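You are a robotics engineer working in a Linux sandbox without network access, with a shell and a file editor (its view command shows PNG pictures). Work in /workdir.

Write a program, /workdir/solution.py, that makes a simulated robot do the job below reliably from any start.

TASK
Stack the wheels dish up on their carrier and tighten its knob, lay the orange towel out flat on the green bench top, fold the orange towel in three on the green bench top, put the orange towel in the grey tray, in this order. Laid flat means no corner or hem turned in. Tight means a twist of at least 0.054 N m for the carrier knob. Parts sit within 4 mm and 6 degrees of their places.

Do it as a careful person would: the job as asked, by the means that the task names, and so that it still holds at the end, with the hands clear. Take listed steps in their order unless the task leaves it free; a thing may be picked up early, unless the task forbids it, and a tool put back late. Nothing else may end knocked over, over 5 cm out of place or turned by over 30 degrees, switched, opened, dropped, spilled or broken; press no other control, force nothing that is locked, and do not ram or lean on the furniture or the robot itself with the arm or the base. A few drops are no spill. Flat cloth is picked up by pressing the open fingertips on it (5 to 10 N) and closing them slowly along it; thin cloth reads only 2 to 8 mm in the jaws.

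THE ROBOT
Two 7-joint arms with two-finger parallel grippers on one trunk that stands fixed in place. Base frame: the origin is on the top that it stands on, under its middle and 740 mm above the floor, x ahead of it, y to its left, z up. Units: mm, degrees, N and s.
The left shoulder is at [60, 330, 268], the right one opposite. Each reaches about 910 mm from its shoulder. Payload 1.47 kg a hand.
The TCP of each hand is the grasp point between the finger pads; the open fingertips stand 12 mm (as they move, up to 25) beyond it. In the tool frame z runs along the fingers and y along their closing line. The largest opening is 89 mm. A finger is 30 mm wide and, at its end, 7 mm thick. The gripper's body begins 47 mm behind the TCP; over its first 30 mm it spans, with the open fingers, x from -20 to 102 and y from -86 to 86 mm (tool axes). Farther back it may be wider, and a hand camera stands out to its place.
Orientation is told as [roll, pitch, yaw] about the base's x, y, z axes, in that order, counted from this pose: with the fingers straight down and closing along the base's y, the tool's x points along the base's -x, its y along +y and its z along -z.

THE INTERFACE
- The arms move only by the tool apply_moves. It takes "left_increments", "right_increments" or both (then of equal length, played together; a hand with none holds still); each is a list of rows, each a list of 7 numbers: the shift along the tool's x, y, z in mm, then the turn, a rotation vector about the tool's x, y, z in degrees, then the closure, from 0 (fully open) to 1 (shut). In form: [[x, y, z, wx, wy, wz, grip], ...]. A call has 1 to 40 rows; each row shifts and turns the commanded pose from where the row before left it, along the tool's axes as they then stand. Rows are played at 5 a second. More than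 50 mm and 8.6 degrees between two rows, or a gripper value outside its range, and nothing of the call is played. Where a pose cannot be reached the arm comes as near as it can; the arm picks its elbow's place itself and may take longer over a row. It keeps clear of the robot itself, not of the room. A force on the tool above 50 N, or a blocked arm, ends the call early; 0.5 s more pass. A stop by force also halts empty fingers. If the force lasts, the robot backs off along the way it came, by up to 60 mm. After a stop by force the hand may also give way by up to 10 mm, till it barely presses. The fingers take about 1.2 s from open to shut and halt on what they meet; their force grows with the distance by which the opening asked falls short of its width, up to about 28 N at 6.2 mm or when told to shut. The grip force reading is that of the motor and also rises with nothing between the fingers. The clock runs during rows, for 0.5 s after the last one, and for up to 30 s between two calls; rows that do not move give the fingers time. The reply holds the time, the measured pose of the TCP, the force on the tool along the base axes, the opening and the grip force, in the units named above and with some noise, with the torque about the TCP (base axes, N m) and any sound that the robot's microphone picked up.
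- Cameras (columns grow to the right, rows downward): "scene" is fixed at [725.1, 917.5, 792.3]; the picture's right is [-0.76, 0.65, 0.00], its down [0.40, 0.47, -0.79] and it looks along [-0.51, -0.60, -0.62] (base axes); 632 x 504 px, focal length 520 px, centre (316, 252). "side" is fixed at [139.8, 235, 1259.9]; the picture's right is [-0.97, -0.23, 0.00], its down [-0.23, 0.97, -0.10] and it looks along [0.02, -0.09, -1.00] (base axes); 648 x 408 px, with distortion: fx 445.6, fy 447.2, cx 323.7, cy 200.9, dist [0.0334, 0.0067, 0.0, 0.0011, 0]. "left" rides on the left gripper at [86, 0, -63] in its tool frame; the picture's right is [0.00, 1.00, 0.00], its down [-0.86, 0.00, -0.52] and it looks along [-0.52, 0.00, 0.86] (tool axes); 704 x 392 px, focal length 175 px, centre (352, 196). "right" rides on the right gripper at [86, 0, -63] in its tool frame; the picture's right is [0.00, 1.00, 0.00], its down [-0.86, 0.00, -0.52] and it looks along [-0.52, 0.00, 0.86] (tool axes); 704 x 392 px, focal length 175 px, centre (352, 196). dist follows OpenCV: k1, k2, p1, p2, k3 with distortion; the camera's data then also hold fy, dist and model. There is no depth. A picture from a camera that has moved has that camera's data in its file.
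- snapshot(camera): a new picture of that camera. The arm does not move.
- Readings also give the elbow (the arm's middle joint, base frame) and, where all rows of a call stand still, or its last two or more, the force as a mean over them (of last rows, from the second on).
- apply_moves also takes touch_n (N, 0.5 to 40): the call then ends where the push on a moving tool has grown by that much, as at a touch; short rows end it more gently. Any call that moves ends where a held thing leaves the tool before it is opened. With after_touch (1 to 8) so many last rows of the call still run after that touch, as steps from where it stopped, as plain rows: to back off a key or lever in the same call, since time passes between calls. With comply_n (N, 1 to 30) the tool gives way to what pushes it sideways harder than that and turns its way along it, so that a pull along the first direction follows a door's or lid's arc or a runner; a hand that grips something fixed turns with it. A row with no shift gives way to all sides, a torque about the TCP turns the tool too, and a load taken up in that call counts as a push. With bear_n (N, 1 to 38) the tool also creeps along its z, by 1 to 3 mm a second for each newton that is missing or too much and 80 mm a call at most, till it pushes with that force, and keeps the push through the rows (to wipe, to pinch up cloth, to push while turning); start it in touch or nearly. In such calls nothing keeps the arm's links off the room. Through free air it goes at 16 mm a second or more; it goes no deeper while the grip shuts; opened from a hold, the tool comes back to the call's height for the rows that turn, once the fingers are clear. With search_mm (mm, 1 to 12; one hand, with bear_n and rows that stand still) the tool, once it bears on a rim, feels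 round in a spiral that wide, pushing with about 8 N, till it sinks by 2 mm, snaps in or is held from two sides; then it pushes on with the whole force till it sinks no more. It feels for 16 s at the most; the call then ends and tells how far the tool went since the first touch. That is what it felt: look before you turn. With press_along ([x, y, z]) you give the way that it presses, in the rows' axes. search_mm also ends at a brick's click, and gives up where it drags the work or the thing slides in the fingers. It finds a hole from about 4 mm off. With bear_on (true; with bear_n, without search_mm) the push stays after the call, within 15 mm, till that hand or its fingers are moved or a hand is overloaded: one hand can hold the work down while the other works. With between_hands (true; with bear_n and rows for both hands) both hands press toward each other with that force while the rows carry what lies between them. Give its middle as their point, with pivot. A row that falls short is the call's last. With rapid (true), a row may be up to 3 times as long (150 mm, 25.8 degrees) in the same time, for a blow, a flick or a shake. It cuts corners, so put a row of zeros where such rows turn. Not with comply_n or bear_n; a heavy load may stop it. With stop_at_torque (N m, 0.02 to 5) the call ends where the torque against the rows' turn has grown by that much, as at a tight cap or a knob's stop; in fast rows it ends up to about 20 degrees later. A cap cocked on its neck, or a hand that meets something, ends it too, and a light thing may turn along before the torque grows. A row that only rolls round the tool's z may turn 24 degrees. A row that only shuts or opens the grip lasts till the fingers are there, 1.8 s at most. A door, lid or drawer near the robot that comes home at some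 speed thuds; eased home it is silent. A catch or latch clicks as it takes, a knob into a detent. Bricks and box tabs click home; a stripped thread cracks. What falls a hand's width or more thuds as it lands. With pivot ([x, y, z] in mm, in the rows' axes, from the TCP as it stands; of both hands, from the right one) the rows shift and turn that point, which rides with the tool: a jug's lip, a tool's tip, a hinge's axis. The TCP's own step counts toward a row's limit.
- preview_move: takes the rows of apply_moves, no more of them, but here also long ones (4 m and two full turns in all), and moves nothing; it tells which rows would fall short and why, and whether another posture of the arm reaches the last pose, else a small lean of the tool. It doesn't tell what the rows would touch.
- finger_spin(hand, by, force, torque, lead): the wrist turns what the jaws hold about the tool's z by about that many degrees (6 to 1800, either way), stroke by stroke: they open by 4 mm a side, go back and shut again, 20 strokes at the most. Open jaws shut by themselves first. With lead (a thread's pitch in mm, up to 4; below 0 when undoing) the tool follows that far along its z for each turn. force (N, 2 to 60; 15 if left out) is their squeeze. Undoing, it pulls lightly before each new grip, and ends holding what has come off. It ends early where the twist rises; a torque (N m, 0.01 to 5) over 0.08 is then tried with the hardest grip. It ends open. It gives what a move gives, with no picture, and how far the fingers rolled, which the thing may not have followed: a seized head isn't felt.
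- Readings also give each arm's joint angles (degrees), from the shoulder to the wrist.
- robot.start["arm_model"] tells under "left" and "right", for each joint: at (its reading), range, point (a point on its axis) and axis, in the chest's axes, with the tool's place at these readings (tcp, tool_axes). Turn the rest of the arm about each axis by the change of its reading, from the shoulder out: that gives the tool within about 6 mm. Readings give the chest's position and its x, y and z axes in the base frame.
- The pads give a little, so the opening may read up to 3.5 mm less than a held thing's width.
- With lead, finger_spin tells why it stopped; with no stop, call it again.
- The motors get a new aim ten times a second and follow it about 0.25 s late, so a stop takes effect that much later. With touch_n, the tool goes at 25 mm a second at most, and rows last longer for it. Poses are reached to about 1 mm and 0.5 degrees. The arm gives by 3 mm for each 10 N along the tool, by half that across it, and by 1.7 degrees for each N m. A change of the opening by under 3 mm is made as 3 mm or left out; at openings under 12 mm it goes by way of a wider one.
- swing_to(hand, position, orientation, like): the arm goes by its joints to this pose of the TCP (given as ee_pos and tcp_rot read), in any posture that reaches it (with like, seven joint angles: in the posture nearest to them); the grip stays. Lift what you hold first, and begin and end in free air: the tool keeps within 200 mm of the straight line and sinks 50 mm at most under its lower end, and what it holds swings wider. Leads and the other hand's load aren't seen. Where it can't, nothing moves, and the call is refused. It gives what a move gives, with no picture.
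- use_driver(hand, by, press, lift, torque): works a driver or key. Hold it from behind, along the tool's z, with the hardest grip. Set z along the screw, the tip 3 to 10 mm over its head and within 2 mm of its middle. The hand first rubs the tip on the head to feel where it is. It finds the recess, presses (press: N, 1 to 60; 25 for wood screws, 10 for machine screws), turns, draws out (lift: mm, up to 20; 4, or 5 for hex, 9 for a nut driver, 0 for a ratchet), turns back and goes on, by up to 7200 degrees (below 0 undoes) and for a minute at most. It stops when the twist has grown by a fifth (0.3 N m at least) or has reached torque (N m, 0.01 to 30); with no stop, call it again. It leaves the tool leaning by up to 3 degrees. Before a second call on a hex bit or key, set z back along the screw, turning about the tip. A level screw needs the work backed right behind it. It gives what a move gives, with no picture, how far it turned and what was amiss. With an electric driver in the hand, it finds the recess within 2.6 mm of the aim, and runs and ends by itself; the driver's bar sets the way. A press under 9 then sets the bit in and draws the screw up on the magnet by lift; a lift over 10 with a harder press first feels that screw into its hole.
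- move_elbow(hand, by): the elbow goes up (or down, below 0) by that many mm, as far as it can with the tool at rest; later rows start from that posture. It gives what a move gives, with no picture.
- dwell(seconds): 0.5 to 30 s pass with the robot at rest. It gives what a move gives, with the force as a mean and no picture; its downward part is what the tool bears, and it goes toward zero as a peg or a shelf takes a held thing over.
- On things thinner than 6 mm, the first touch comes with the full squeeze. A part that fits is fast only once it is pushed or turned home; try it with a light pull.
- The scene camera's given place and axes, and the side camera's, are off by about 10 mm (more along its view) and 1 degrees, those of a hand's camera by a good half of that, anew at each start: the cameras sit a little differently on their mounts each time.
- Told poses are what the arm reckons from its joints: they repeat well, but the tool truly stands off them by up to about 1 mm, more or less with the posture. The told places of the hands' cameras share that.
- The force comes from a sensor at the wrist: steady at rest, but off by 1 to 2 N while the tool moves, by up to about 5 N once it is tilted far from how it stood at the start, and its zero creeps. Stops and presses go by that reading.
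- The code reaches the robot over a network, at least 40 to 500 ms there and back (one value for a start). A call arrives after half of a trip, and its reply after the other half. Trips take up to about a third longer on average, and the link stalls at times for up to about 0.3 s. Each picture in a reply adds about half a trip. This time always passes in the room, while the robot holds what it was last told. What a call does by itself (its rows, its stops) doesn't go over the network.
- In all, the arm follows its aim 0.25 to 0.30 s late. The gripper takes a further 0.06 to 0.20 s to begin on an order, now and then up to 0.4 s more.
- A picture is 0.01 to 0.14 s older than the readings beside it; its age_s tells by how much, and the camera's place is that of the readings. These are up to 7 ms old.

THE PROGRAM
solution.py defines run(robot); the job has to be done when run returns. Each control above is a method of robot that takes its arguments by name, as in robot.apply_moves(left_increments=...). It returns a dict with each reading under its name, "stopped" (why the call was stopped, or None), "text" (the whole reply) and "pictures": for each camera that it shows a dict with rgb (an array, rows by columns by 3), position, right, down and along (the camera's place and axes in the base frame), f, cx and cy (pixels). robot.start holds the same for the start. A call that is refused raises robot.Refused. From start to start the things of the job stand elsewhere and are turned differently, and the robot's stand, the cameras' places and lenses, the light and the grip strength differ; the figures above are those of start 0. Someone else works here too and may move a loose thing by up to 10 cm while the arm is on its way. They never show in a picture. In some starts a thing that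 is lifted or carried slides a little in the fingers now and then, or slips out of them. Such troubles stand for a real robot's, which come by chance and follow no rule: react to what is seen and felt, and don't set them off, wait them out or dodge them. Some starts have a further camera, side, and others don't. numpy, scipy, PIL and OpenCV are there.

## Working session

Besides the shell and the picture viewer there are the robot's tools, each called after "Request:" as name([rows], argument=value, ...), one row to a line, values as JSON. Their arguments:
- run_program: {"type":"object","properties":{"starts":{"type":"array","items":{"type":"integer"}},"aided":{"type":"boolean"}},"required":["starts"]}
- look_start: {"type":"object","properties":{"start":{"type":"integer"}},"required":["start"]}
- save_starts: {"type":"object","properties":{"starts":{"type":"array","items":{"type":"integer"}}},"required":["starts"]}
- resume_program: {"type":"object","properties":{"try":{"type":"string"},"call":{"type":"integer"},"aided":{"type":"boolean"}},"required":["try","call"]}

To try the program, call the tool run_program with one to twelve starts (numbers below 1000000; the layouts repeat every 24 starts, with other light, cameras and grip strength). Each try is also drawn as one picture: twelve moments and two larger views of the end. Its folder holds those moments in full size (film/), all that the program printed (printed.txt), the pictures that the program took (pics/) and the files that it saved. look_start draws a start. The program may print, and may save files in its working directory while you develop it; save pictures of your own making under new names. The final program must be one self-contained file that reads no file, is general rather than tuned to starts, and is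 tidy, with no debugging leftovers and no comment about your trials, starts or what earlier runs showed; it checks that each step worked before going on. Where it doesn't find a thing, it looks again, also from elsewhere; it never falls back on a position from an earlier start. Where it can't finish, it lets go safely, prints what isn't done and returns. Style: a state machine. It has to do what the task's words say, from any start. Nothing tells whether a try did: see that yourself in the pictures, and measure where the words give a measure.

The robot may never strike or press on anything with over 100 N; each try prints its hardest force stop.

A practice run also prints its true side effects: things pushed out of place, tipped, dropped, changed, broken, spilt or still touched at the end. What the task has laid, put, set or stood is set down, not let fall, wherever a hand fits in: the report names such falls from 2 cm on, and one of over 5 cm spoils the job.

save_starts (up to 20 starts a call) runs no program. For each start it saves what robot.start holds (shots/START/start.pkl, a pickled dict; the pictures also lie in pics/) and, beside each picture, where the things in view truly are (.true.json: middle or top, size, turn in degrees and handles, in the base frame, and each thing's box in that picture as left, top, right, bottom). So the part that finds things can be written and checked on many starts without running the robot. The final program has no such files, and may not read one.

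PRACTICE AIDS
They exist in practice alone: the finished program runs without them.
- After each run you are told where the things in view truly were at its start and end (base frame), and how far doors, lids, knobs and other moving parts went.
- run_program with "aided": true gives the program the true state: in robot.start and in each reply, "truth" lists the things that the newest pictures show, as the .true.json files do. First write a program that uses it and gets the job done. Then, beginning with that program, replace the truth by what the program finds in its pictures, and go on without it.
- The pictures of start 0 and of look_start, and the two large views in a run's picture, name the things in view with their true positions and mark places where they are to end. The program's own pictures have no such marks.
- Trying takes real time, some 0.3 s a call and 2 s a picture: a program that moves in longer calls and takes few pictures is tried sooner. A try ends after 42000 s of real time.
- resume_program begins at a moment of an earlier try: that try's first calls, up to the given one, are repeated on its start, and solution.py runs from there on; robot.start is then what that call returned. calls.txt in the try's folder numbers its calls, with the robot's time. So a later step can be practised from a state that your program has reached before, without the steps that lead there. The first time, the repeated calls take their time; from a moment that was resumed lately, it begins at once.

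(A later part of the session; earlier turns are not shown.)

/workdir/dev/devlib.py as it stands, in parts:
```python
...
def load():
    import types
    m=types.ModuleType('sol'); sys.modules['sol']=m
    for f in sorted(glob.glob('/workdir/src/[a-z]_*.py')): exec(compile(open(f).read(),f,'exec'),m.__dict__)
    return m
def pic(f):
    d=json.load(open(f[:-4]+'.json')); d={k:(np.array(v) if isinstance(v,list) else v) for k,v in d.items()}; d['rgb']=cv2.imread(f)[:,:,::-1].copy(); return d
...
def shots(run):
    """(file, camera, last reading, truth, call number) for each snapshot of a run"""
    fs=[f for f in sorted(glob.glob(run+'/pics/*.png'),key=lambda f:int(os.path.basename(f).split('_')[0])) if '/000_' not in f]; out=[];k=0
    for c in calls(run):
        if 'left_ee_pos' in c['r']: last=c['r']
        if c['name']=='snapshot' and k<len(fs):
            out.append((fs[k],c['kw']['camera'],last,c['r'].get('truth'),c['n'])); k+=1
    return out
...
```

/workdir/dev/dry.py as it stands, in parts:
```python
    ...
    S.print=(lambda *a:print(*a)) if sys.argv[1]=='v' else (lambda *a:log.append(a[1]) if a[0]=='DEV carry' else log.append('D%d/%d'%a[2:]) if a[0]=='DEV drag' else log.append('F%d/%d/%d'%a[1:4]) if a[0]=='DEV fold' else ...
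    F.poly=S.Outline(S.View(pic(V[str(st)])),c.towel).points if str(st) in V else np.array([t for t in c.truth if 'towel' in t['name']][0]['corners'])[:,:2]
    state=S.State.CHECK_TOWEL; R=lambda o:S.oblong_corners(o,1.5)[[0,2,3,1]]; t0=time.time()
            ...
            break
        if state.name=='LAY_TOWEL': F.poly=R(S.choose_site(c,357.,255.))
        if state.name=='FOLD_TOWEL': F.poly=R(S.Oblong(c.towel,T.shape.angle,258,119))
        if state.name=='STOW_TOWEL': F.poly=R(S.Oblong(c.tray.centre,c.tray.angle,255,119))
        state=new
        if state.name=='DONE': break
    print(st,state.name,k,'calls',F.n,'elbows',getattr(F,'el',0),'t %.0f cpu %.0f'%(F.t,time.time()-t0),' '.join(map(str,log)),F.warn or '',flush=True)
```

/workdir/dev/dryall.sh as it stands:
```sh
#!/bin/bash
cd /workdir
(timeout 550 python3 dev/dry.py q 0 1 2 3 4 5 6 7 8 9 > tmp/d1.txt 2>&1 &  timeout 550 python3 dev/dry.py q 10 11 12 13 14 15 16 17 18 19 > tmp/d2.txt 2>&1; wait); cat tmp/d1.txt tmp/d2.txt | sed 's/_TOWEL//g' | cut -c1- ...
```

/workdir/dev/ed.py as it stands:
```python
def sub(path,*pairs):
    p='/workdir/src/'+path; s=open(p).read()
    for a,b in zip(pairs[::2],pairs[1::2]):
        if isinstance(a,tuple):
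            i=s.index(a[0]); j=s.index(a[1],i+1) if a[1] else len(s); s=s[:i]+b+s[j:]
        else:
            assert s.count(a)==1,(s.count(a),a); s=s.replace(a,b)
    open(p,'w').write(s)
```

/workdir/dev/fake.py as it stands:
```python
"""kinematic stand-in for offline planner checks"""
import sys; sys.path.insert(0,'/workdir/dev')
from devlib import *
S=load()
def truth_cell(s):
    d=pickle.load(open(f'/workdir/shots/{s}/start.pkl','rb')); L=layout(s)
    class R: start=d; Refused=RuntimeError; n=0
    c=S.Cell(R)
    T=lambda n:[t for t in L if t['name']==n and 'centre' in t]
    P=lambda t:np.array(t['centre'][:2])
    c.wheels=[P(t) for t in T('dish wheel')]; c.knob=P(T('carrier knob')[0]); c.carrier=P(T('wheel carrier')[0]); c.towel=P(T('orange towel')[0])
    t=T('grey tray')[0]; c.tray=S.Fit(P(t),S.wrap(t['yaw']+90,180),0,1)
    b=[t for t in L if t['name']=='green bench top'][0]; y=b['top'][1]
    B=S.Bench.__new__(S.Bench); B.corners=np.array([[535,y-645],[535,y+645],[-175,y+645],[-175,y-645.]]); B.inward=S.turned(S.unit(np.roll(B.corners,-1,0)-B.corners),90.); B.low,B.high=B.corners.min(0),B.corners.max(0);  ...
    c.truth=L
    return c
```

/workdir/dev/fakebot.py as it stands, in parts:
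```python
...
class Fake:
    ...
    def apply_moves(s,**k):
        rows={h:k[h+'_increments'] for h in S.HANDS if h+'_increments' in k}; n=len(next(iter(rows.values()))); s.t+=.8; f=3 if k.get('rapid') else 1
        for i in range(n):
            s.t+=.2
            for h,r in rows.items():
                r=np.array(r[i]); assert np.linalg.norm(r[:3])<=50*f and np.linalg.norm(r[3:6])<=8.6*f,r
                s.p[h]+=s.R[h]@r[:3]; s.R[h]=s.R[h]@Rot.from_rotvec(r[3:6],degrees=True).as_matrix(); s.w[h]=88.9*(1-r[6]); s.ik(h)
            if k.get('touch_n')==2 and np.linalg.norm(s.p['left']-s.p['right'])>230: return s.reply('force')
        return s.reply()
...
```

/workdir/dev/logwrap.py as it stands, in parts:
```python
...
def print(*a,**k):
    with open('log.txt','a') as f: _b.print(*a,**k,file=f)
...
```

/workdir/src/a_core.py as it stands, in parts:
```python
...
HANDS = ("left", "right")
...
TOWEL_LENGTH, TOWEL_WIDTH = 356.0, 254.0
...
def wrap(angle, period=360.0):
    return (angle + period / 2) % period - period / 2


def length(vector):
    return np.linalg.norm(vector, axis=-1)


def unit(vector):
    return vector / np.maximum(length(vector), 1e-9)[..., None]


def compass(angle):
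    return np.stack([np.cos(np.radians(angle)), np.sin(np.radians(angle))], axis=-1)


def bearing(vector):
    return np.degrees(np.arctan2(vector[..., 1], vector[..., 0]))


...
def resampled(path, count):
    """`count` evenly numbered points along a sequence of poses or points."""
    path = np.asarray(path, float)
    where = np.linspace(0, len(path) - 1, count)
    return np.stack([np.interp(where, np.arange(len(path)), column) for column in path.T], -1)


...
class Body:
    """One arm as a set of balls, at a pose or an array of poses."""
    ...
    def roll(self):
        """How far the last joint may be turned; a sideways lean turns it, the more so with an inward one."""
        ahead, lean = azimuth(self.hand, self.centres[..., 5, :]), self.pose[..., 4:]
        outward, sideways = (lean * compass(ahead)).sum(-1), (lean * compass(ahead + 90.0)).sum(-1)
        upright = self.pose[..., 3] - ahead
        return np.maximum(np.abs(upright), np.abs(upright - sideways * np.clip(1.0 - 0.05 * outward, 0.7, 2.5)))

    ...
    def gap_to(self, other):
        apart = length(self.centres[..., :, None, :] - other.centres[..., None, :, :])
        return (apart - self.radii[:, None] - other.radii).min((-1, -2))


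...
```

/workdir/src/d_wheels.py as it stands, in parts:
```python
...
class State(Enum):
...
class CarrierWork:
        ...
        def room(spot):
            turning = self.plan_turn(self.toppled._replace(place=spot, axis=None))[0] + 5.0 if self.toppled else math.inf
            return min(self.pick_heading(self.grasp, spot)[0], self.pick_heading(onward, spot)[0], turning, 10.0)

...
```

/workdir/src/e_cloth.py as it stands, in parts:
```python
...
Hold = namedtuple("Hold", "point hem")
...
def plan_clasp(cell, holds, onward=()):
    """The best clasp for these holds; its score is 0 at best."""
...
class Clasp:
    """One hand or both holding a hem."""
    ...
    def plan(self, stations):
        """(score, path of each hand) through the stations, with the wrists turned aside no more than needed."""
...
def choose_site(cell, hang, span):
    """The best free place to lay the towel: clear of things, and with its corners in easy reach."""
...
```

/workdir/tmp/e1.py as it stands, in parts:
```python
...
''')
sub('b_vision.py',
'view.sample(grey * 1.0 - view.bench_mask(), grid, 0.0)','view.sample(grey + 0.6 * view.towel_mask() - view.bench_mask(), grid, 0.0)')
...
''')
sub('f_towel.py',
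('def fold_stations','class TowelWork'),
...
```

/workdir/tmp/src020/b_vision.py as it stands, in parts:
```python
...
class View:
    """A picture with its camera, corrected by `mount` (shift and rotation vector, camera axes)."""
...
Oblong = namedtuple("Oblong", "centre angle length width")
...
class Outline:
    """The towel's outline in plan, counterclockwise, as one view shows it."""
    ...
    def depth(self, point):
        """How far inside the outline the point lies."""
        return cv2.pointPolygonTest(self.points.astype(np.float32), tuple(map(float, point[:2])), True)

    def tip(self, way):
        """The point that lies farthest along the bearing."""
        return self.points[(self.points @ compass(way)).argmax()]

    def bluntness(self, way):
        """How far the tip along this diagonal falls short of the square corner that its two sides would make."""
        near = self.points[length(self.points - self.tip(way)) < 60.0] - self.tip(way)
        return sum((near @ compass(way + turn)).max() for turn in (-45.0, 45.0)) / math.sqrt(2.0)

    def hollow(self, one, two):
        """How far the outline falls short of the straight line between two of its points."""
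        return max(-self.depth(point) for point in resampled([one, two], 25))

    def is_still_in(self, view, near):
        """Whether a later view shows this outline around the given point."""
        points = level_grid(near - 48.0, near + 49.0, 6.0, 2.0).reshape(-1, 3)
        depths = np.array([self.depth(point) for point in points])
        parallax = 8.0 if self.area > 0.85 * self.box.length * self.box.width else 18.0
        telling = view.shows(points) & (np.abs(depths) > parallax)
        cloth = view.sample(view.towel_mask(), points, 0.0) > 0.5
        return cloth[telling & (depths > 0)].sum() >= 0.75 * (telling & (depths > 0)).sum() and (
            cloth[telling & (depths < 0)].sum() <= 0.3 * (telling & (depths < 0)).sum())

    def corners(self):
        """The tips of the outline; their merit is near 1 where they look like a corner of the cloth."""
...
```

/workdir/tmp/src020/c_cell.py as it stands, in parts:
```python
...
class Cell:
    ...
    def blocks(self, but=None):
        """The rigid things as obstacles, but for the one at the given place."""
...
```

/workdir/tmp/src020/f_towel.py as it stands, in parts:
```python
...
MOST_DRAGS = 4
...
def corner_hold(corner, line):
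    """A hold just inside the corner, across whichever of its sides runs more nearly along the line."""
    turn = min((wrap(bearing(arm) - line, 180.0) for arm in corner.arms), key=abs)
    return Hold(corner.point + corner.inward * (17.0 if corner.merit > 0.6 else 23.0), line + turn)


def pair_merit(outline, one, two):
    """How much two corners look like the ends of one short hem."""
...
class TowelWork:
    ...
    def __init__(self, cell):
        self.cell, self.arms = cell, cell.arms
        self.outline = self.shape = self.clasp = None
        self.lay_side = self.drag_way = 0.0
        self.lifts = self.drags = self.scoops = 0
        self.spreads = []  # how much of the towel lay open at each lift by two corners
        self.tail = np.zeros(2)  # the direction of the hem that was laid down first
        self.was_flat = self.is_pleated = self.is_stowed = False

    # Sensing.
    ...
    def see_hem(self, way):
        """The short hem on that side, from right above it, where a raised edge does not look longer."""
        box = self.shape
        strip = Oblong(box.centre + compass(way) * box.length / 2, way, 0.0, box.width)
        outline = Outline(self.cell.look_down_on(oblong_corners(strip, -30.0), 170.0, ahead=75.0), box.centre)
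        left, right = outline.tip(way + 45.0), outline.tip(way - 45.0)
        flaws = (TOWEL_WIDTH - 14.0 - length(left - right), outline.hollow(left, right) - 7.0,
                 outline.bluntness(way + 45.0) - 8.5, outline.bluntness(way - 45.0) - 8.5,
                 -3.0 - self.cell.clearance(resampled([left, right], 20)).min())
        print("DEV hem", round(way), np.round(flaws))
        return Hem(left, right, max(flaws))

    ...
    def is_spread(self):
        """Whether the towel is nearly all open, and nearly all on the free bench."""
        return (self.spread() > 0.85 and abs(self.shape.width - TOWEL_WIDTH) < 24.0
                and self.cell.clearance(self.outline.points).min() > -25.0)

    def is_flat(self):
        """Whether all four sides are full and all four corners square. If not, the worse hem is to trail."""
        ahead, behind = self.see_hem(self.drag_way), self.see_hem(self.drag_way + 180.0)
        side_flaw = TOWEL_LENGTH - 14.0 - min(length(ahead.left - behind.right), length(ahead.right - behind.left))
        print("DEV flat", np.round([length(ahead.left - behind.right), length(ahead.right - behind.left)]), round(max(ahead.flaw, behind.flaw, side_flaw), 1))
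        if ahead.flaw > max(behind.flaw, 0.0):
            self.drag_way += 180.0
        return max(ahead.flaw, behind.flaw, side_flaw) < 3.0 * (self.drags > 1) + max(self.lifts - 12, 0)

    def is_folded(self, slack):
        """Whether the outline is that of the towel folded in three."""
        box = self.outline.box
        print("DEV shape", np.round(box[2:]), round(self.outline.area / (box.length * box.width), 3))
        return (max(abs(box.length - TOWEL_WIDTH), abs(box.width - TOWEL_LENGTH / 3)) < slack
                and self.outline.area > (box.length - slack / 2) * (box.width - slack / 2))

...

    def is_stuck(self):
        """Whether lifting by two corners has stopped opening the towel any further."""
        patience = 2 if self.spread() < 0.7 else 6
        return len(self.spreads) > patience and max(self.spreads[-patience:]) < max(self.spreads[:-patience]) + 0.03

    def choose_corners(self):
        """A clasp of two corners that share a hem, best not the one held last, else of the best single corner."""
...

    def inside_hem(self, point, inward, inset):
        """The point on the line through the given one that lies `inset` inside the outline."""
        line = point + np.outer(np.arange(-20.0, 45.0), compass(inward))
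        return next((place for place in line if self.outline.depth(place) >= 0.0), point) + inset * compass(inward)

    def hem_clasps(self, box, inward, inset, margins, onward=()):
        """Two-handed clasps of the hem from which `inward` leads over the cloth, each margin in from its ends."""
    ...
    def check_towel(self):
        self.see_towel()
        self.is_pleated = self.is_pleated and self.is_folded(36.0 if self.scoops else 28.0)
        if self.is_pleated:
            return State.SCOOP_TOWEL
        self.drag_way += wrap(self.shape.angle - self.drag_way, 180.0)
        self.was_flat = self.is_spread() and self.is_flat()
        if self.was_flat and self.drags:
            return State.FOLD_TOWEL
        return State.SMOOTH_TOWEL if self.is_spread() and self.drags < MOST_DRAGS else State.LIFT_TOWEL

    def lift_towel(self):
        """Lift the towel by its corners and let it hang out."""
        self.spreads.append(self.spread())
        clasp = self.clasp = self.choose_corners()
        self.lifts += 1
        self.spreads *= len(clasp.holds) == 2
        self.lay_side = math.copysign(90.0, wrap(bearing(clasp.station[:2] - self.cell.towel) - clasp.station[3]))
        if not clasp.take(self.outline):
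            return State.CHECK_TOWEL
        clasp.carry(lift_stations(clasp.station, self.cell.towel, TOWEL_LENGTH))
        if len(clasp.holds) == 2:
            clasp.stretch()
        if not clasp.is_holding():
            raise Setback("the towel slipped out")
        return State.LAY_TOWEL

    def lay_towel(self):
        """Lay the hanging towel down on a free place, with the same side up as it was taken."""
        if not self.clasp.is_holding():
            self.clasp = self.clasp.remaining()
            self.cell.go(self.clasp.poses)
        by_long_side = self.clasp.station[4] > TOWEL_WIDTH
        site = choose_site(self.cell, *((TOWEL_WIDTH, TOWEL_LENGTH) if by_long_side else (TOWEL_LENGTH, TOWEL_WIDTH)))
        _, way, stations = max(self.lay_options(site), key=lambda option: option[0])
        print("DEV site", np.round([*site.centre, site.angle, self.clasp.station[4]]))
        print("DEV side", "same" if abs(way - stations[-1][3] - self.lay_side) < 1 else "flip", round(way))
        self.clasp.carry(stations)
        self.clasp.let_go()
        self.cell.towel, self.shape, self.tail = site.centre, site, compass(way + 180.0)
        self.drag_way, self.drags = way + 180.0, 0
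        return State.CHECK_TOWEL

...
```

```bash
cd /workdir; cat dev/tops2.py; python3 dev/tops2.py 020_start104 020_start108
```

```text
"""tops2.py RUN_startS[:first[:count]] ...: rectified first look of each CHECK_TOWEL with the pinches that follow"""
import sys,re; sys.path.insert(0,'/workdir/dev')
from devlib import *
S=load(); R=int(os.environ.get('R',215)); K=float(os.environ.get('K',1.5)); ims=[]
for a in sys.argv[1:]:
    name,*rest=a.split(':'); run='/workdir/runs/'+name; F,N=(list(map(int,rest))+[0,99][len(rest):])
    L=open(run+'/log.txt').read().split('\n'); SH=shots(run); M=[(i,m[1],int(m[2])) for i,l in enumerate(L) for m in [re.match(r'DEV ([A-Z_]+) (\d+) ',l)] if m]+[(len(L),'END',10**6)]*2
    for k in [k for k,m in enumerate(M) if m[1] in('CHECK_TOWEL','CHECK_TRAY')][F:][:N]:
        outs=[l for l in L[M[k][0]:M[k+1][0]] if l.startswith('DEV outline')]
        if not outs: continue
        c=np.array([float(x) for x in re.findall(r'-?\d+\.?',outs[-1])][:2]); sh=[s for s in SH if M[k][2]<s[4]<=M[k+1][2]]
        f,cam,last,tr,n=[s for s in sh if s[2][s[1]+'_ee_pos'][2]>200][-1]; v=S.View(pic(f)); g=S.level_grid(c-R,c+R,K,2.0)
        im=np.dstack([v.sample(v.picture['rgb'][...,q],g,0) for q in (2,1,0)]).astype(np.uint8); im=np.ascontiguousarray(im.transpose(1,0,2)[::-1,::-1])
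        P=lambda p:(int((R-(p[1]-c[1]))/K),int((R-(p[0]-c[0]))/K)); t=[x for x in tr or [] if x['name']=='orange towel']
        pin=next((m for m in L[M[k+1][0]:M[k+2][0]] if m.startswith('DEV pinch')),'')
        for p in [[float(x) for x in a.split(',')] for a in re.findall(r'array\(\[(.*?)\]',pin)]: d=17*S.compass(p[3]+90); cv2.line(im,P(p[:2]+d),P(p[:2]-d),(255,255,255))
        for q,p in enumerate(t[0]['own_corners'] if t else []): cv2.putText(im,str(q),(P(p)[0]-3,P(p)[1]+3),0,.35,(0,0,0))
        cv2.putText(im,name.split('start')[1]+f' #{n}'+(f" {t[0]['lies_open']} z{t[0]['top_z']:.0f}" if t else '')+' '+M[k+1][1][:4],(4,14),0,.5,(255,255,255)); ims.append(im)
cv2.imwrite('/workdir/tmp/a.png',grid(ims,int(os.environ.get('C',6))))
```

View /workdir/tmp/a.png

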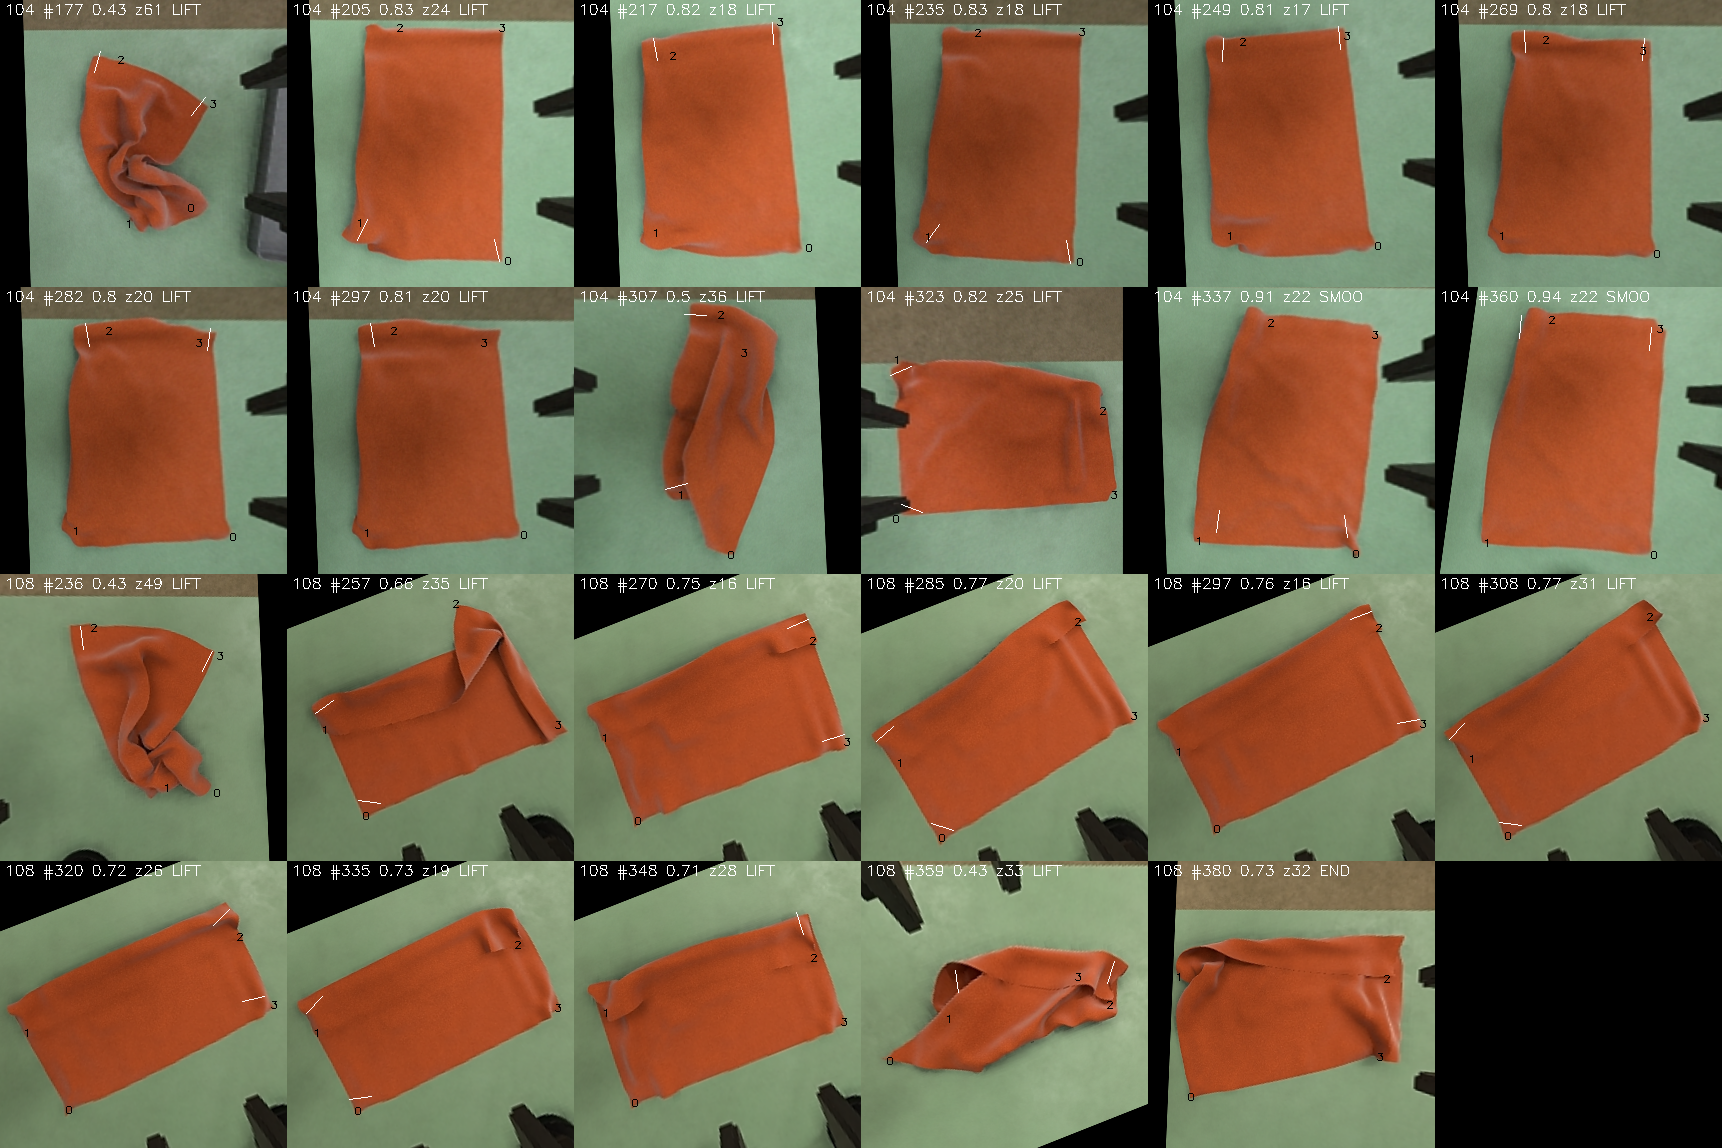

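```bash
cd /workdir; cat > tmp/t3.py <<'E'
import sys,re; sys.path.insert(0,'/workdir/dev')
from devlib import *
S=load()
for run in sorted(glob.glob('/workdir/runs/0*')):
    if not os.path.exists(run+'/pics') or not os.path.exists(run+'/log.txt'): continue
    L=open(run+'/log.txt').read().split('\n'); M=[(i,m[1],int(m[2])) for i,l in enumerate(L) for m in [re.match(r'DEV ([A-Z_]+) (\d+) ',l)] if m]+[(len(L),'END',10**6)]*2
    SH=None
    for k in [k for k,m in enumerate(M) if m[1]=='CHECK_TOWEL']:
        outs=[l for l in L[M[k][0]:M[k+1][0]] if l.startswith('DEV outline')]
        if not outs: continue
        o=[float(x) for x in re.findall(r'-?\d+\.?',outs[-1])]
        if not(o[3]>315 and o[4]<240 and o[5]*910>0.8*o[3]*o[4]): continue
        SH=SH or shots(run); sh=[s for s in SH if M[k][2]<s[4]<=M[k+1][2] and s[2][s[1]+'_ee_pos'][2]>200]
        if not sh: continue
        f,cam,last,tr,n=sh[-1]; t=[x for x in tr or [] if x['name']=='orange towel']
        if not t: continue
        O=S.Outline(S.View(pic(f)),np.array(o[:2])); b=O.box; C=O.corners(); tc=np.array(t[0]['own_corners'])[:,:2]; row=[]
        for side in (90,-90):
            w=b.angle+side; one,two=O.tip(w+45),O.tip(w-45)
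            ins=[round(np.linalg.norm(tc-p,axis=1).min()) for p in (one,two)]
            mer=[max([c.merit for c in C if np.linalg.norm(c.point-p)<20],default=0) for p in (one,two)]
            ch=S.resampled([one,two],25)[2:-2]; d=np.array([O.depth(p) for p in ch])
            row.append((sum(ins),'in%s mer %.2f %.2f blunt %.0f %.0f bend %.1f'%(ins,*mer,O.bluntness(w+45),O.bluntness(w-45),np.std(d))))
        row.sort(); print(run[-9:],n,o[3:],' || '.join(r[1] for r in row))
E
python3 tmp/t3.py
```

```text
_start108 211 [341.0, 226.0, 68.0] in[15, 2] mer 0.34 1.00 blunt 2 3 bend 1.4 || in[48, 11] mer 0.69 0.74 blunt 5 13 bend 10.0
7_start98 301 [353.0, 195.0, 67.0] in[4, 2] mer 1.00 0.90 blunt 4 11 bend 4.3 || in[47, 68] mer 0.05 0.59 blunt 14 8 bend 5.4
_start108 270 [354.0, 209.0, 73.0] in[7, 6] mer 0.71 0.50 blunt 6 1 bend 1.3 || in[53, 42] mer 0.56 0.73 blunt 4 4 bend 3.1
_start108 285 [358.0, 208.0, 74.0] in[7, 6] mer 0.65 0.69 blunt 5 1 bend 1.2 || in[58, 34] mer 0.82 0.27 blunt 3 10 bend 3.9
_start108 297 [358.0, 204.0, 73.0] in[5, 5] mer 0.78 0.25 blunt 5 2 bend 1.6 || in[53, 39] mer 0.42 0.62 blunt 5 4 bend 1.4
_start108 308 [367.0, 208.0, 74.0] in[3, 4] mer 0.14 0.74 blunt 10 2 bend 2.1 || in[55, 26] mer 0.65 0.40 blunt 5 9 bend 2.5
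_start108 320 [366.0, 189.0, 70.0] in[4, 4] mer 0.33 0.42 blunt 8 3 bend 1.7 || in[48, 53] mer 0.39 0.39 blunt 6 9 bend 2.0
_start108 335 [352.0, 192.0, 71.0] in[2, 4] mer 0.26 0.71 blunt 11 3 bend 1.5 || in[53, 54] mer 0.58 0.23 blunt 4 19 bend 3.9
_start108 348 [344.0, 194.0, 69.0] in[3, 5] mer 0.42 0.70 blunt 7 6 bend 1.7 || in[45, 65] mer 0.33 1.00 blunt 3 4 bend 3.8
_start108 380 [352.0, 220.0, 72.0] in[29, 1] mer 0.69 0.98 blunt 9 2 bend 4.0 || in[33, 67] mer 0.00 0.49 blunt 12 9 bend 3.7
```

```bash
cd /workdir; grep "DEV outline" runs/020_start104/log.txt | cut -c12-70 | tr '\n' ' '; echo; sed -i 's/if not(o\[3\]>315 and o\[4\]<240 and o\[5\]\*910>0.8\*o\[3\]\*o\[4\]): continue/if not(o[3]>315 and 65<o[5]<88 and o[5]*910>0.8*o[3]*o[4]): continue/' tmp/t3.py; python3 tmp/t3.py | grep -v start108
```

```text
 [356. -85.   0. 275. 200.  41.] True  [353.   9.  -2. 348. 240.  80.] True  [299.  24.   5. 344. 240.  80.] True  [359.  15.  -4. 345. 241.  81.] True  [297.  13.   4. 336. 243.  80.] True  [360.  10.  -1. 332. 250.  79.] True  [371.   3.   4. 338. 250.  80.] True  [372.   7.   6. 341. 248.  80.] True  [343. -27.  -6. 368. 162.  50.] True  [428.  -7. -86. 342. 245.  80.] True  [322. -13.  -6. 357. 252.  89.] True  [281.  -4.  -4. 357. 255.  92.] True 
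_start101 181 [349.0, 251.0, 84.0] in[7, 7] mer 0.22 1.00 blunt 2 4 bend 0.8 || in[2, 38] mer 0.71 0.30 blunt 7 20 bend 6.0
7_start98 301 [353.0, 195.0, 67.0] in[4, 2] mer 1.00 0.90 blunt 4 11 bend 4.3 || in[47, 68] mer 0.05 0.59 blunt 14 8 bend 5.4
7_start99 166 [345.0, 241.0, 79.0] in[2, 37] mer 0.59 0.42 blunt 17 8 bend 4.6 || in[21, 20] mer 0.99 1.00 blunt 5 2 bend 1.4
_start104 205 [348.0, 240.0, 80.0] in[5, 11] mer 0.98 1.00 blunt 4 3 bend 0.6 || in[32, 47] mer 0.42 0.57 blunt 16 4 bend 3.2
_start104 217 [344.0, 240.0, 80.0] in[6, 13] mer 0.97 0.96 blunt 5 5 bend 0.6 || in[24, 50] mer 0.37 0.63 blunt 12 7 bend 2.0
_start104 235 [345.0, 241.0, 81.0] in[5, 10] mer 0.99 0.95 blunt 3 4 bend 0.7 || in[18, 49] mer 0.54 0.64 blunt 15 5 bend 1.6
_start104 249 [336.0, 243.0, 80.0] in[12, 6] mer 0.98 0.54 blunt 5 7 bend 1.9 || in[24, 51] mer 0.54 0.79 blunt 17 5 bend 1.9
_start104 269 [332.0, 250.0, 79.0] in[17, 5] mer 0.95 0.53 blunt 4 6 bend 1.1 || in[20, 50] mer 0.14 0.64 blunt 16 4 bend 5.6
_start104 282 [338.0, 250.0, 80.0] in[27, 7] mer 0.75 0.84 blunt 12 5 bend 0.5 || in[20, 49] mer 0.15 0.68 blunt 18 6 bend 5.0
_start104 297 [341.0, 248.0, 80.0] in[30, 8] mer 0.71 0.92 blunt 9 5 bend 0.7 || in[20, 50] mer 0.12 0.74 blunt 17 7 bend 4.3
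_start104 323 [342.0, 245.0, 80.0] in[12, 15] mer 0.03 0.48 blunt 12 3 bend 0.6 || in[13, 38] mer 0.23 0.54 blunt 10 21 bend 5.2
```

```bash
cd /workdir; for r in 016 017 020; do python3 dev/tale.py $r $(ls -d runs/${r}_start* | sed 's/.*start//') | sed 's/{[^}]*}//g; s/FOLD.*/F/; s/#[0-9]*//g; s/ d[0-9]* / /g' | cut -c1-330; done
```

```text
100  @381.8 31 | s181 62 | s229 94 (9) 96 (-3) F
102 @305.4 39 | s214 95 (15) 97 (4) 97 (3) 97 (3) 97 (2) | s225 94 (8) 97 (-1) F
110 @246.7 40 | s208 95 (7) | s225 90 (10) 96 (1) 91 (2) 97 (2) 98 (-2) F
111 @270.4 39 | s223 95 (10) 97 (-2) F
113 @307.7 35 | miss 35 | s249 45 | s212 93 (12) 97 (0) F
114    @487.9 41 | s239 94 | miss 90 | s230 84 | s248 78 | s214 96 (28) 96 (19) 97 (2) 98 (2) 98 (-1) F
7  @308.3 37 | s186 69 | s140 71 | s206 96 (2) 97 (-2) F
9              
96 @299.4 34 | s278 64 | s152 73 | s217 96 (9) 98 (-2) F
97 @277.9 31 | s230 83 | s220 76 | s262  79 | s222 68 | one s0 44 | s245 67 | s218 88 (67) 96 (25) 97 (18) 97 (3) 98 (0) | s228 97 (14) 98 (1) 99 (-2) F
98 @302.7 36 | s204 94 (4) 96 (-1) F
99 @302.4 42 | s187 79 | s204 86 (22) 87 (21) 87 (21)  89 (21) 89 (20) 88 (21) | s200 91 (32) 90 (26) 90 (27) 90 (25) 92 (23) | s211 91 (20) 91 (20) 91 (20) 91 (21) 94 (19) | s207 93 (44) 95 (14) 97 (13) 97 (13) 96 (4) | s223 96 (12)  97 (12)  97 (12)  95 (13) 96 (9) 98 (2) 97 (0) F
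100               
101  @293.1 37 | s180 84 | s227 95 (10) 96 (41) 98 (-3) F
102 @317.9 39 | s220 96 (2) 96 (1) 97 (-1) F
107              
108 @331.3 42 | s199 68 | s183 78 | s222 97 (2) 98 (-3) F
110 @232.8 41 | s211 95 (6) | s225 90 (11) 97 (3) | s228 95 (8) | s218 90 (14) 98 (-1) F
113   @447.4 35 |  s0 35 | s172 95 (2) 97 (-2) F
115              
7  @354.7 37 | s216 72 |  73 | s244 91 (14) 93 (8) 95 (9) 97 (-1) F
97 @302.6 31 | s227 81 | s235 72 | s225 96 (3) 98 (-4) F
98   @398.9 36 | s203  25 | s352  31 | one s0 42 | 40 | s112 67 | s130  23 | 22 
99 @245.7 42 | s187 79 | s222 97 (-2)  95 (-2) 97 (-5) F
104  @371.4 41 | s170 80 | s219 80 | s178 81 | s208 80 | s172 79 | s176 80 | s181 80 | one s0 50 | s287 80 | s204 89 (34) 92 (32) 
105 @276.8 38 | s193 89 (19) 92 (24) 93 (25) 93 (20) 94 (22) | s241 97 (4) 98 (3) 99 (-2) F
106 @246.4 37 | s207 96 (8) 97 (-1) F
108   @412.5 42 | s187 63 | s154 73 | s181 74 | s162 73 | s184 74 | s165 70 | s127 71 | s172 69 | one s0 43 | s263 72 
109 @279.7 33 | s171 92 (42) 97 (-2) F
110 @263.6 42 | s227 95 (8) 96 (-1) F
111 @272.8 39 | s227 94 (13) 97 (-2) F
112 @319.4 37 | s218 89 (30) | s218 95 (8) 97 (4) 97 (4) 97 (1) F
114                      
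115  @444.8 39 | s195 90 (17) 94 (20) 92 (20) 94 (20) 94 (21) | s235 96 (7) 98 (-2) F
121 @318.4 31 | s231 70 | s227 79 | s295  73 | s212 93 (15) 96 (-3) F
124 @242.7 31 | s174 67 | s231 93 (10) 97 (-1) F
```

```bash
cd /workdir; python3 - <<'E'
import sys; sys.path.insert(0,'/workdir/dev')
from ed import sub
sub('b_vision.py',
('    def hollow(self, one, two):','    def is_still_in'),
'''    def shortfalls(self, one, two):
        """How far the outline falls short of the straight line between two of its points, all along it."""
        return np.array([-self.depth(point) for point in resampled([one, two], 25)])

''')
sub('f_towel.py',
'outline.hollow(left, right) - 7.0','outline.shortfalls(left, right).max() - 7.0',
'''        self.spreads = []  # how much of the towel lay open at each lift by two corners
        self.tail = np.zeros(2)  # the direction of the hem that was laid down first
''','''        self.spreads = []  # how much of the towel lay open at each lift by two corners
        self.flaws = []  # by how much it missed lying flat, each time since it was laid down
        self.next_hem = np.zeros(2)  # the direction of the hem by which it is best lifted
''',
('''        """Whether all four sides are full and all four corners square.''','    def is_folded'),
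'''        """Whether all four sides are full and all four corners square. If not, the worse hem is to trail or hang."""
        ahead, behind = self.see_hem(self.drag_way), self.see_hem(self.drag_way + 180.0)
        side_flaw = TOWEL_LENGTH - 14.0 - min(length(ahead.left - behind.right), length(ahead.right - behind.left))
        self.flaws.append(max(ahead.flaw, behind.flaw, side_flaw))
        print("DEV flat", np.round([length(ahead.left - behind.right), length(ahead.right - behind.left)]), round(self.flaws[-1], 1))
        if ahead.flaw > max(behind.flaw, 0.0):
            self.drag_way += 180.0
        self.next_hem = compass(self.drag_way)
        return self.flaws[-1] < 3.0 * (self.drags > 1) + max(self.lifts - 12, 0)

''',
('    def is_stuck(self):','    def inside_hem'),
'''    def is_worth_smoothing(self):
        """Whether the towel lies open, and has no gross flaw that the last drag left as it was."""
        is_stubborn = len(self.flaws) > 1 and self.flaws[-1] > 10.0 and abs(self.flaws[-1] - self.flaws[-2]) < 6.0
        return self.is_spread() and self.drags < MOST_DRAGS and not is_stubborn and not self.was_held_lengthwise

    def idle_lifts(self):
        """How many lifts in a row have not opened the towel any further."""
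        gains = [spread > max(self.spreads[:index], default=0.0) + 0.03 for index, spread in enumerate(self.spreads)]
        return gains[::-1].index(True)

    def corner_pairs(self):
        """(merit, clasp) for the pairs of corners that look most like the ends of a short hem."""
        corners, change = self.outline.corners(), 0.2 + 0.3 * min(self.idle_lifts() + len(self.flaws), 2)
        pairs = sorted(((pair_merit(self.outline, one, two) + change * self.next_hem @ unit(one.point + two.point - 2 * self.cell.towel),
                         one, two) for one, two in product(corners, corners)
                        if length(one.point - two.point) > 140.0 and abs(bearing(one.point - two.point) - 90.0) < 89.0),
                       key=lambda pair: -pair[0])
        for merit, one, two in pairs[:5]:
            line = bearing(one.point - two.point)
            yield merit, plan_clasp(self.cell, {"left": corner_hold(one, line), "right": corner_hold(two, line)})

    def long_sides(self):
        """(merit, clasp) for the long sides. One that is turned in runs less straight, and falls open if it hangs."""
        box, outline = self.shape, self.outline
        for way in (box.angle + 90.0, box.angle - 90.0):
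            bend = outline.shortfalls(outline.tip(way + 45.0), outline.tip(way - 45.0))[2:-2].std()
            for clasp in self.hem_clasps(Oblong(box.centre, way, box.width, box.length), way + 180.0, 16.0, (25.0, 45.0)):
                yield 5.0 + 0.8 * self.next_hem @ compass(way) - 0.3 * min(bend, 4.0), clasp

    def choose_clasp(self):
        """A short hem; a long side where that has not helped; a single corner where nothing else has."""
        cell, idle, spread = self.cell, self.idle_lifts(), self.spread()
        options = [(0.5 * corner.merit, plan_clasp(cell, {hand: corner_hold(corner, bearing(corner.inward) + 90.0)}))
                   for corner in self.outline.corners() for hand in HANDS]
        options += [(-0.5, plan_clasp(cell, {hand: Hold(cell.towel, 90.0)})) for hand in HANDS]
        if idle < (2 if spread < 0.65 else 7):
            options += self.corner_pairs()
        if idle in (1, 2, 5) and 0.65 < spread < 0.94 and self.shape.length > TOWEL_LENGTH - 36.0:
            options += self.long_sides()
        print("DEV corners", idle, [(round(merit, 1), round(clasp.score)) for merit, clasp in options if len(clasp.holds) == 2])
        return max(options, key=lambda pair: pair[0] + 0.012 * pair[1].score + 0.03 * min(pair[1].score + 35.0, 0.0))[1]

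''',
'''        return State.SMOOTH_TOWEL if self.is_spread() and self.drags < MOST_DRAGS else State.LIFT_TOWEL''',
'''        return State.SMOOTH_TOWEL if self.is_worth_smoothing() else State.LIFT_TOWEL''',
'self.choose_corners()','self.choose_clasp()',
'''        by_long_side = self.clasp.station[4] > TOWEL_WIDTH
        site = choose_site(self.cell, *((TOWEL_WIDTH, TOWEL_LENGTH) if by_long_side else (TOWEL_LENGTH, TOWEL_WIDTH)))''',
'''        self.was_held_lengthwise = self.clasp.station[4] > TOWEL_WIDTH
        site = choose_site(self.cell, *((TOWEL_WIDTH, TOWEL_LENGTH) if self.was_held_lengthwise else (TOWEL_LENGTH, TOWEL_WIDTH)))''',
'''self.cell.towel, self.shape, self.tail = site.centre, site, compass(way + 180.0)
        self.drag_way, self.drags = way + 180.0, 0''','''self.cell.towel, self.shape, self.next_hem = site.centre, site, compass(way + 180.0)
        self.drag_way, self.drags, self.flaws = way + 180.0, 0, []''',
'self.was_flat = self.is_pleated = self.is_stowed = False','self.was_held_lengthwise = self.was_flat = self.is_pleated = self.is_stowed = False')
E
grep -n "hollow" src/*.py
```

```text
src/b_vision.py:221:    """By how many quarter turns a wheel is off dish up: the dish is bright, its hollow back is shaded."""
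```

```bash
cd /workdir; python3 - <<'E'
s=open('dev/dry.py').read()
s=s.replace("        if state.name=='LAY_TOWEL': F.poly=R(S.choose_site(c,357.,255.))\n","""        if state.name=='LAY_TOWEL':
            F.poly=R(S.Oblong(T.shape.centre,T.shape.angle+90,357.,255.)) if T.was_held_lengthwise else R(S.choose_site(c,357.,255.))
            F.long=getattr(F,'long',0) or (T.was_held_lengthwise and T.lifts>1)
            if 'FLAP' in os.environ and not F.long: F.poly=R(S.choose_site(c,357.,255.)._replace(width=205.))
            log.append('[%d]'%T.clasp.station[4])
""")
s=s.replace("if state.name=='DONE': break","if state.name=='DONE' or 'FLAP' in os.environ and state.name=='FOLD_TOWEL': break")
s=s.replace("F.poly=S.Outline","F.poly=S.Outline",1)
open('dev/dry.py','w').write(s)
s=open('dev/fakebot.py').read()
s=s.replace("if k.get('touch_n')==2 and np.linalg.norm(s.p['left']-s.p['right'])>230:","if k.get('touch_n')==2 and np.linalg.norm(s.p['left']-s.p['right'])>(230 if span<245 else 325):").replace("s.t+=.8;","s.t+=.8; span=np.linalg.norm(s.p['left']-s.p['right']);")
open('dev/fakebot.py','w').write(s)
E
FLAP=1 dev/dryall.sh
```

```text
0 FOLD 13 calls 78 elbows 8 t 162 cpu 28 -1.6 same -0.8 [223] -1.1 same -0.4 [221] 0.0 same -0.4 [323] 0.0 same -0.4 [229] D10/-3 {'swing LIFT'}
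1 FOLD 13 calls 71 elbows 5 t 166 cpu 24 -1.8 same -3.2 [222] -0.9 same -1.9 [229] -0.7 same -15.5 [324] -0.2 same -37.0 [232] D0/-4 {'swing CHECK', 'swing LIFT'}
2 FOLD 14 calls 103 elbows 12 t 195 cpu 27 -3.5 same -1.5 [240] -0.9 same -4.0 [229] 0.0 same -0.8 [323] -1.0 same -2.4 [239] D35/-8 {'swing CHECK', 'swing SMOOTH', 'swing LIFT'}
3 FOLD 35 calls 259 elbows 34 t 454 cpu 64 -1.3 same -1.1 [228] 0.0 same 0.0 [228] 0.0 same -0.6 [323] 0.0 same -0.5 [322] 0.0 same -0.5 [322] 0.0 same -0.5 [322] 0.0 same -0.5 [322] 0.0 same -0.5 [322] 0.0 same -0.5 [322] 0.0 same -0.5 [322] 0.0 same 0.0 [0] 
4 FOLD 14 calls 94 elbows 7 t 204 cpu 27 -2.5 same -3.6 [232] -1.4 same -2.6 [239] -0.6 same -4.3 [329] -0.3 same -5.1 [232] D45/-3 {'swing CHECK', 'swing LIFT'}
5 FOLD 14 calls 87 elbows 4 t 196 cpu 26 -1.1 same -1.9 [226] -0.6 same -5.1 [234] 0.0 same -0.8 [323] -1.4 same -3.0 [235] D30/-3 {'swing SMOOTH', 'swing LIFT'}
6 FOLD 14 calls 112 elbows 18 t 214 cpu 29 -2.5 same -1.3 [221] -1.5 same -2.9 [233] 0.0 same -3.6 [323] -4.0 same -1.1 [234] D30/-13 {'swing CHECK', 'swing LIFT'}
7 FOLD 35 calls 255 elbows 30 t 435 cpu 66 -0.8 same -3.4 [232] 0.0 same -0.5 [227] 0.0 same -4.2 [323] 0.0 same -0.3 [322] 0.0 same -0.3 [325] 0.0 same -0.3 [325] 0.0 same -0.3 [325] 0.0 same -0.3 [325] 0.0 same -0.3 [325] 0.0 same -0.3 [325] 0.0 same -0.0 [0
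8 FOLD 35 calls 195 elbows 7 t 388 cpu 67 -0.1 same -4.1 [231] 0.0 same -0.5 [227] 0.0 same -4.1 [323] 0.0 same -0.4 [322] 0.0 same -0.4 [322] 0.0 same -0.4 [322] 0.0 same -0.4 [322] 0.0 same -0.4 [322] 0.0 same -0.4 [322] 0.0 same -0.4 [322] 0.0 same -0.1 [0]
9 FOLD 35 calls 251 elbows 28 t 442 cpu 71 -1.6 same -3.7 [221] 0.0 same -0.5 [227] 0.0 same -3.9 [323] 0.0 same -0.4 [323] 0.0 same -0.4 [322] 0.0 same -0.4 [323] 0.0 same -0.4 [322] 0.0 same -0.4 [323] 0.0 same -0.4 [322] 0.0 same -0.4 [323] 0.0 same -0.0 [0
10 FOLD 14 calls 110 elbows 17 t 208 cpu 27 -1.2 same -3.3 [222] -1.4 same -2.4 [228] 0.0 same -3.4 [323] -4.0 same -0.9 [234] D30/-13 {'left joint7 LAY', 'swing LIFT', 'swing CHECK'}
11 FOLD 35 calls 213 elbows 12 t 435 cpu 60 -2.2 same -16.0 [221] -0.9 same -2.9 [233] 0.0 same -3.5 [323] 0.0 same -0.8 [322] 0.0 same -0.8 [322] 0.0 same -0.8 [322] 0.0 same -0.8 [322] 0.0 same -0.8 [322] 0.0 same -0.8 [322] 0.0 same -0.8 [322] -0.3 same -0.
12 LIFT there is no clear way for the arm
WHY {'left': array([358.7, 639.3, 240. ,  46. ,   0. ,   0. ]), 'right': array([ 358.7, -639.3,  240. ,  -46. ,    0. ,    0. ])} {'left': array([ 263.6, -367.7,   85.8,  -18.3,  -14.2,    4.7]), 'right': array([ 444.5, -371. ,   84.3,   -3.3,    0. ,   -0. ])
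left [122. 142. 157. 153. 149. 145. 141. 137. 133. 129. 124. 112. 101.  89.  77.  65.  53.  40.  28.  15.  17.] [406. 399. 393. 388. 385. 383. 382. 382. 384. 387. 391. 397. 379. 331. 281. 225. 166. 106.  47.  -6. -31.]
right [122. 130. 140. 130. 116. 110. 111.] [390. 383. 376. 370. 366. 363. 361.]
12 LIFT 1 calls 3 elbows 0 t 6 cpu 2  
13 FOLD 14 calls 104 elbows 10 t 203 cpu 25 -2.9 same -2.0 [246] -0.9 same -2.2 [233] 0.0 same -0.6 [322] -1.5 same -4.0 [228] D35/0 {'swing LIFT', 'swing CHECK'}
14 FOLD 13 calls 78 elbows 10 t 155 cpu 23 -2.4 same -2.4 [226] -1.2 same -0.6 [228] -1.3 same -2.5 [328] -0.3 same -39.5 [232] D0/-4 {'swing LIFT', 'swing CHECK'}
15 FOLD 35 calls 253 elbows 28 t 453 cpu 60 -1.9 same -0.5 [241] 0.0 same -0.2 [227] 0.0 same -3.6 [323] 0.0 same -0.5 [322] 0.0 same -0.5 [322] 0.0 same -0.5 [322] 0.0 same -0.5 [322] 0.0 same -0.5 [322] 0.0 same -0.5 [322] 0.0 same -0.5 [322] 0.0 same -0.1 [
16 FOLD 13 calls 76 elbows 6 t 168 cpu 29 -0.2 same -5.1 [223] 0.0 same -0.8 [227] 0.0 same -56.1 [323] -3.1 same -1.3 [246] D10/0 {'left joint7 LAY', 'swing LIFT'}
17 LAY there is no clear way for the towel
17 LAY 8 calls 44 elbows 4 t 95 cpu 22 0.0 same -4.3 [226] 0.0 same -0.2 [226] 0.0 same -70.3 {'swing LIFT'}
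18 FOLD 34 calls 192 elbows 12 t 380 cpu 53 0.0 same -3.9 [231] -2.4 same -1.1 [221] 0.0 same -3.0 [323] 0.0 same -0.2 [323] 0.0 same -0.2 [323] 0.0 same -0.2 [323] 0.0 same -0.2 [323] 0.0 same -0.2 [323] 0.0 same -0.2 [323] 0.0 same -0.2 [323] 0.0 same -0.2 [
19 FOLD 13 calls 85 elbows 10 t 177 cpu 30 -1.2 same -10.8 [222] -1.3 same -2.4 [232] 0.0 same -0.7 [323] -4.2 same -3.1 [229] D10/-13 {'swing LIFT', 'swing CHECK'}
```

```bash
cd /workdir; python3 - <<'E'
import sys; sys.path.insert(0,'/workdir/dev')
from ed import sub
sub('f_towel.py','abs(bearing(one.point - two.point) - 90.0) < 89.0','abs(wrap(bearing(one.point - two.point) - 90.0)) < 100.0')
E
cat > tmp/xl.py <<'E'
_carry=Clasp.carry if not hasattr(Clasp,'_c0') else Clasp._c0; Clasp._c0=_carry
def _c(self,stations,step=28.0):
    score,paths=self.plan(stations)
    if score<-25:
        import builtins as B
        B.print('score',score,'from',self.station.round(),'to',np.round(stations[-1]),self.to_hem)
        bs={h:Body(h,p,34.) for h,p in paths.items()}
        for h,b in bs.items():
            r=b.room(self.cell.blocks()); k=r.argmin(); B.print(h,k,len(r),paths[h][k].round(),'room',r[k].round(),'spare',b.spare[k].round(),'roll',b.roll()[k].round(),'free',b.room([])[k].round())
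        if len(bs)==2: g=bs['left'].gap_to(bs['right']); B.print('gap',g.min().round(),g.argmin(),[p[g.argmin()].round() for p in paths.values()])
    return _carry(self,stations,step)
Clasp.carry=_c
E
X=tmp/xl.py FLAP=1 python3 dev/dry.py q 1 14 16 17 | cut -c1-250
```

```text
score -36.959218250773276 from [310. 170. 366. 160. 233.] to [189. 192.   4.  50. 233.] {'left': np.float64(-360.00000000000006), 'right': np.float64(-179.99999999999997)}
left 8 21 [ 545.   22.  370. -235.  -48.  -24.] room -17.0 spare 148.0 roll 182.0 free -17.0
right 20 21 [ 132.   94.   18. -105.   48.  -24.] room 7.0 spare 215.0 roll 158.0 free 7.0
gap 5.0 10 [array([ 502.,   58.,  329., -235.,  -48.,  -24.]), array([ 370., -116.,  338., -105.,    0.,  -12.])]
1 FOLD_TOWEL 13 calls 71 elbows 5 t 166 cpu 30 -1.8 same -3.2 [222] -0.9 same -1.9 [229] -0.7 same -15.5 [324] -0.2 same -37.0 [232] D0/-4 {'swing CHECK_TOWEL', 'swing LIFT_TOWEL'}
score -39.48277852857895 from [305. 176. 366. 155. 233.] to [166. 229.   4.  45. 233.] {'left': np.float64(-360.0), 'right': np.float64(-180.0)}
left 8 21 [ 506.   27.  370. -240.  -48.  -24.] room -19.0 spare 160.0 roll 184.0 free -19.0
right 19 21 [110. 116.  37. -85.  24. -36.] room 7.0 spare 134.0 roll 149.0 free 7.0
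gap -4.0 20 [array([ 239.,  297.,   22., -240.,  -24.,  -36.]), array([ 89., 137.,  26., -60.,  12., -24.])]
14 FOLD_TOWEL 13 calls 78 elbows 10 t 155 cpu 30 -2.4 same -2.4 [226] -1.2 same -0.6 [228] -1.3 same -2.5 [328] -0.3 same -39.5 [232] D0/-4 {'swing CHECK_TOWEL', 'swing LIFT_TOWEL'}
score -56.10590858924011 from [ 330.  -75.  366. -180.  324.] to [ 225.  395.    3. -275.  324.] {'left': np.float64(0.0), 'right': np.float64(180.0)}
left 24 25 [ 244.  539.   18. -200.   12.  -48.] room -41.0 spare 35.0 roll 206.0 free -41.0
right 22 25 [251. 231.  65. -45.   0.   0.] room 13.0 spare 120.0 roll 116.0 free 49.0
gap 1.0 24 [array([ 244.,  539.,   18., -200.,   12.,  -48.]), array([211., 234.,  27., -20.,   0.,   0.])]
16 FOLD_TOWEL 14 calls 99 elbows 12 t 204 cpu 39 -0.2 same -5.1 [223] 0.0 same -0.8 [227] 0.0 same -56.1 [323] -2.9 same -12.7 [232] D35/-14 {'swing LIFT_TOWEL', 'swing SMOOTH_TOWEL', 'left joint7 LAY_TOWEL'}
score -70.33869815603207 from [ 315.    0.  366. -175.  323.] to [ 283.  116.    3. -345.  323.] {'left': np.float64(0.0), 'right': np.float64(180.0)}
left 24 25 [ 422.  150.   17. -270.  -48.  -24.] room -49.0 spare 131.0 roll 214.0 free -49.0
right 24 25 [131.  65.  24. -90.  12. -24.] room 8.0 spare 109.0 roll 157.0 free 8.0
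gap -6.0 24 [array([ 422.,  150.,   17., -270.,  -48.,  -24.]), array([131.,  65.,  24., -90.,  12., -24.])]
17 LAY_TOWEL there is no clear way for the towel
17 LAY_TOWEL 8 calls 44 elbows 4 t 95 cpu 24 0.0 same -4.3 [226] 0.0 same -0.2 [226] 0.0 same -70.3 {'swing LIFT_TOWEL'}
```

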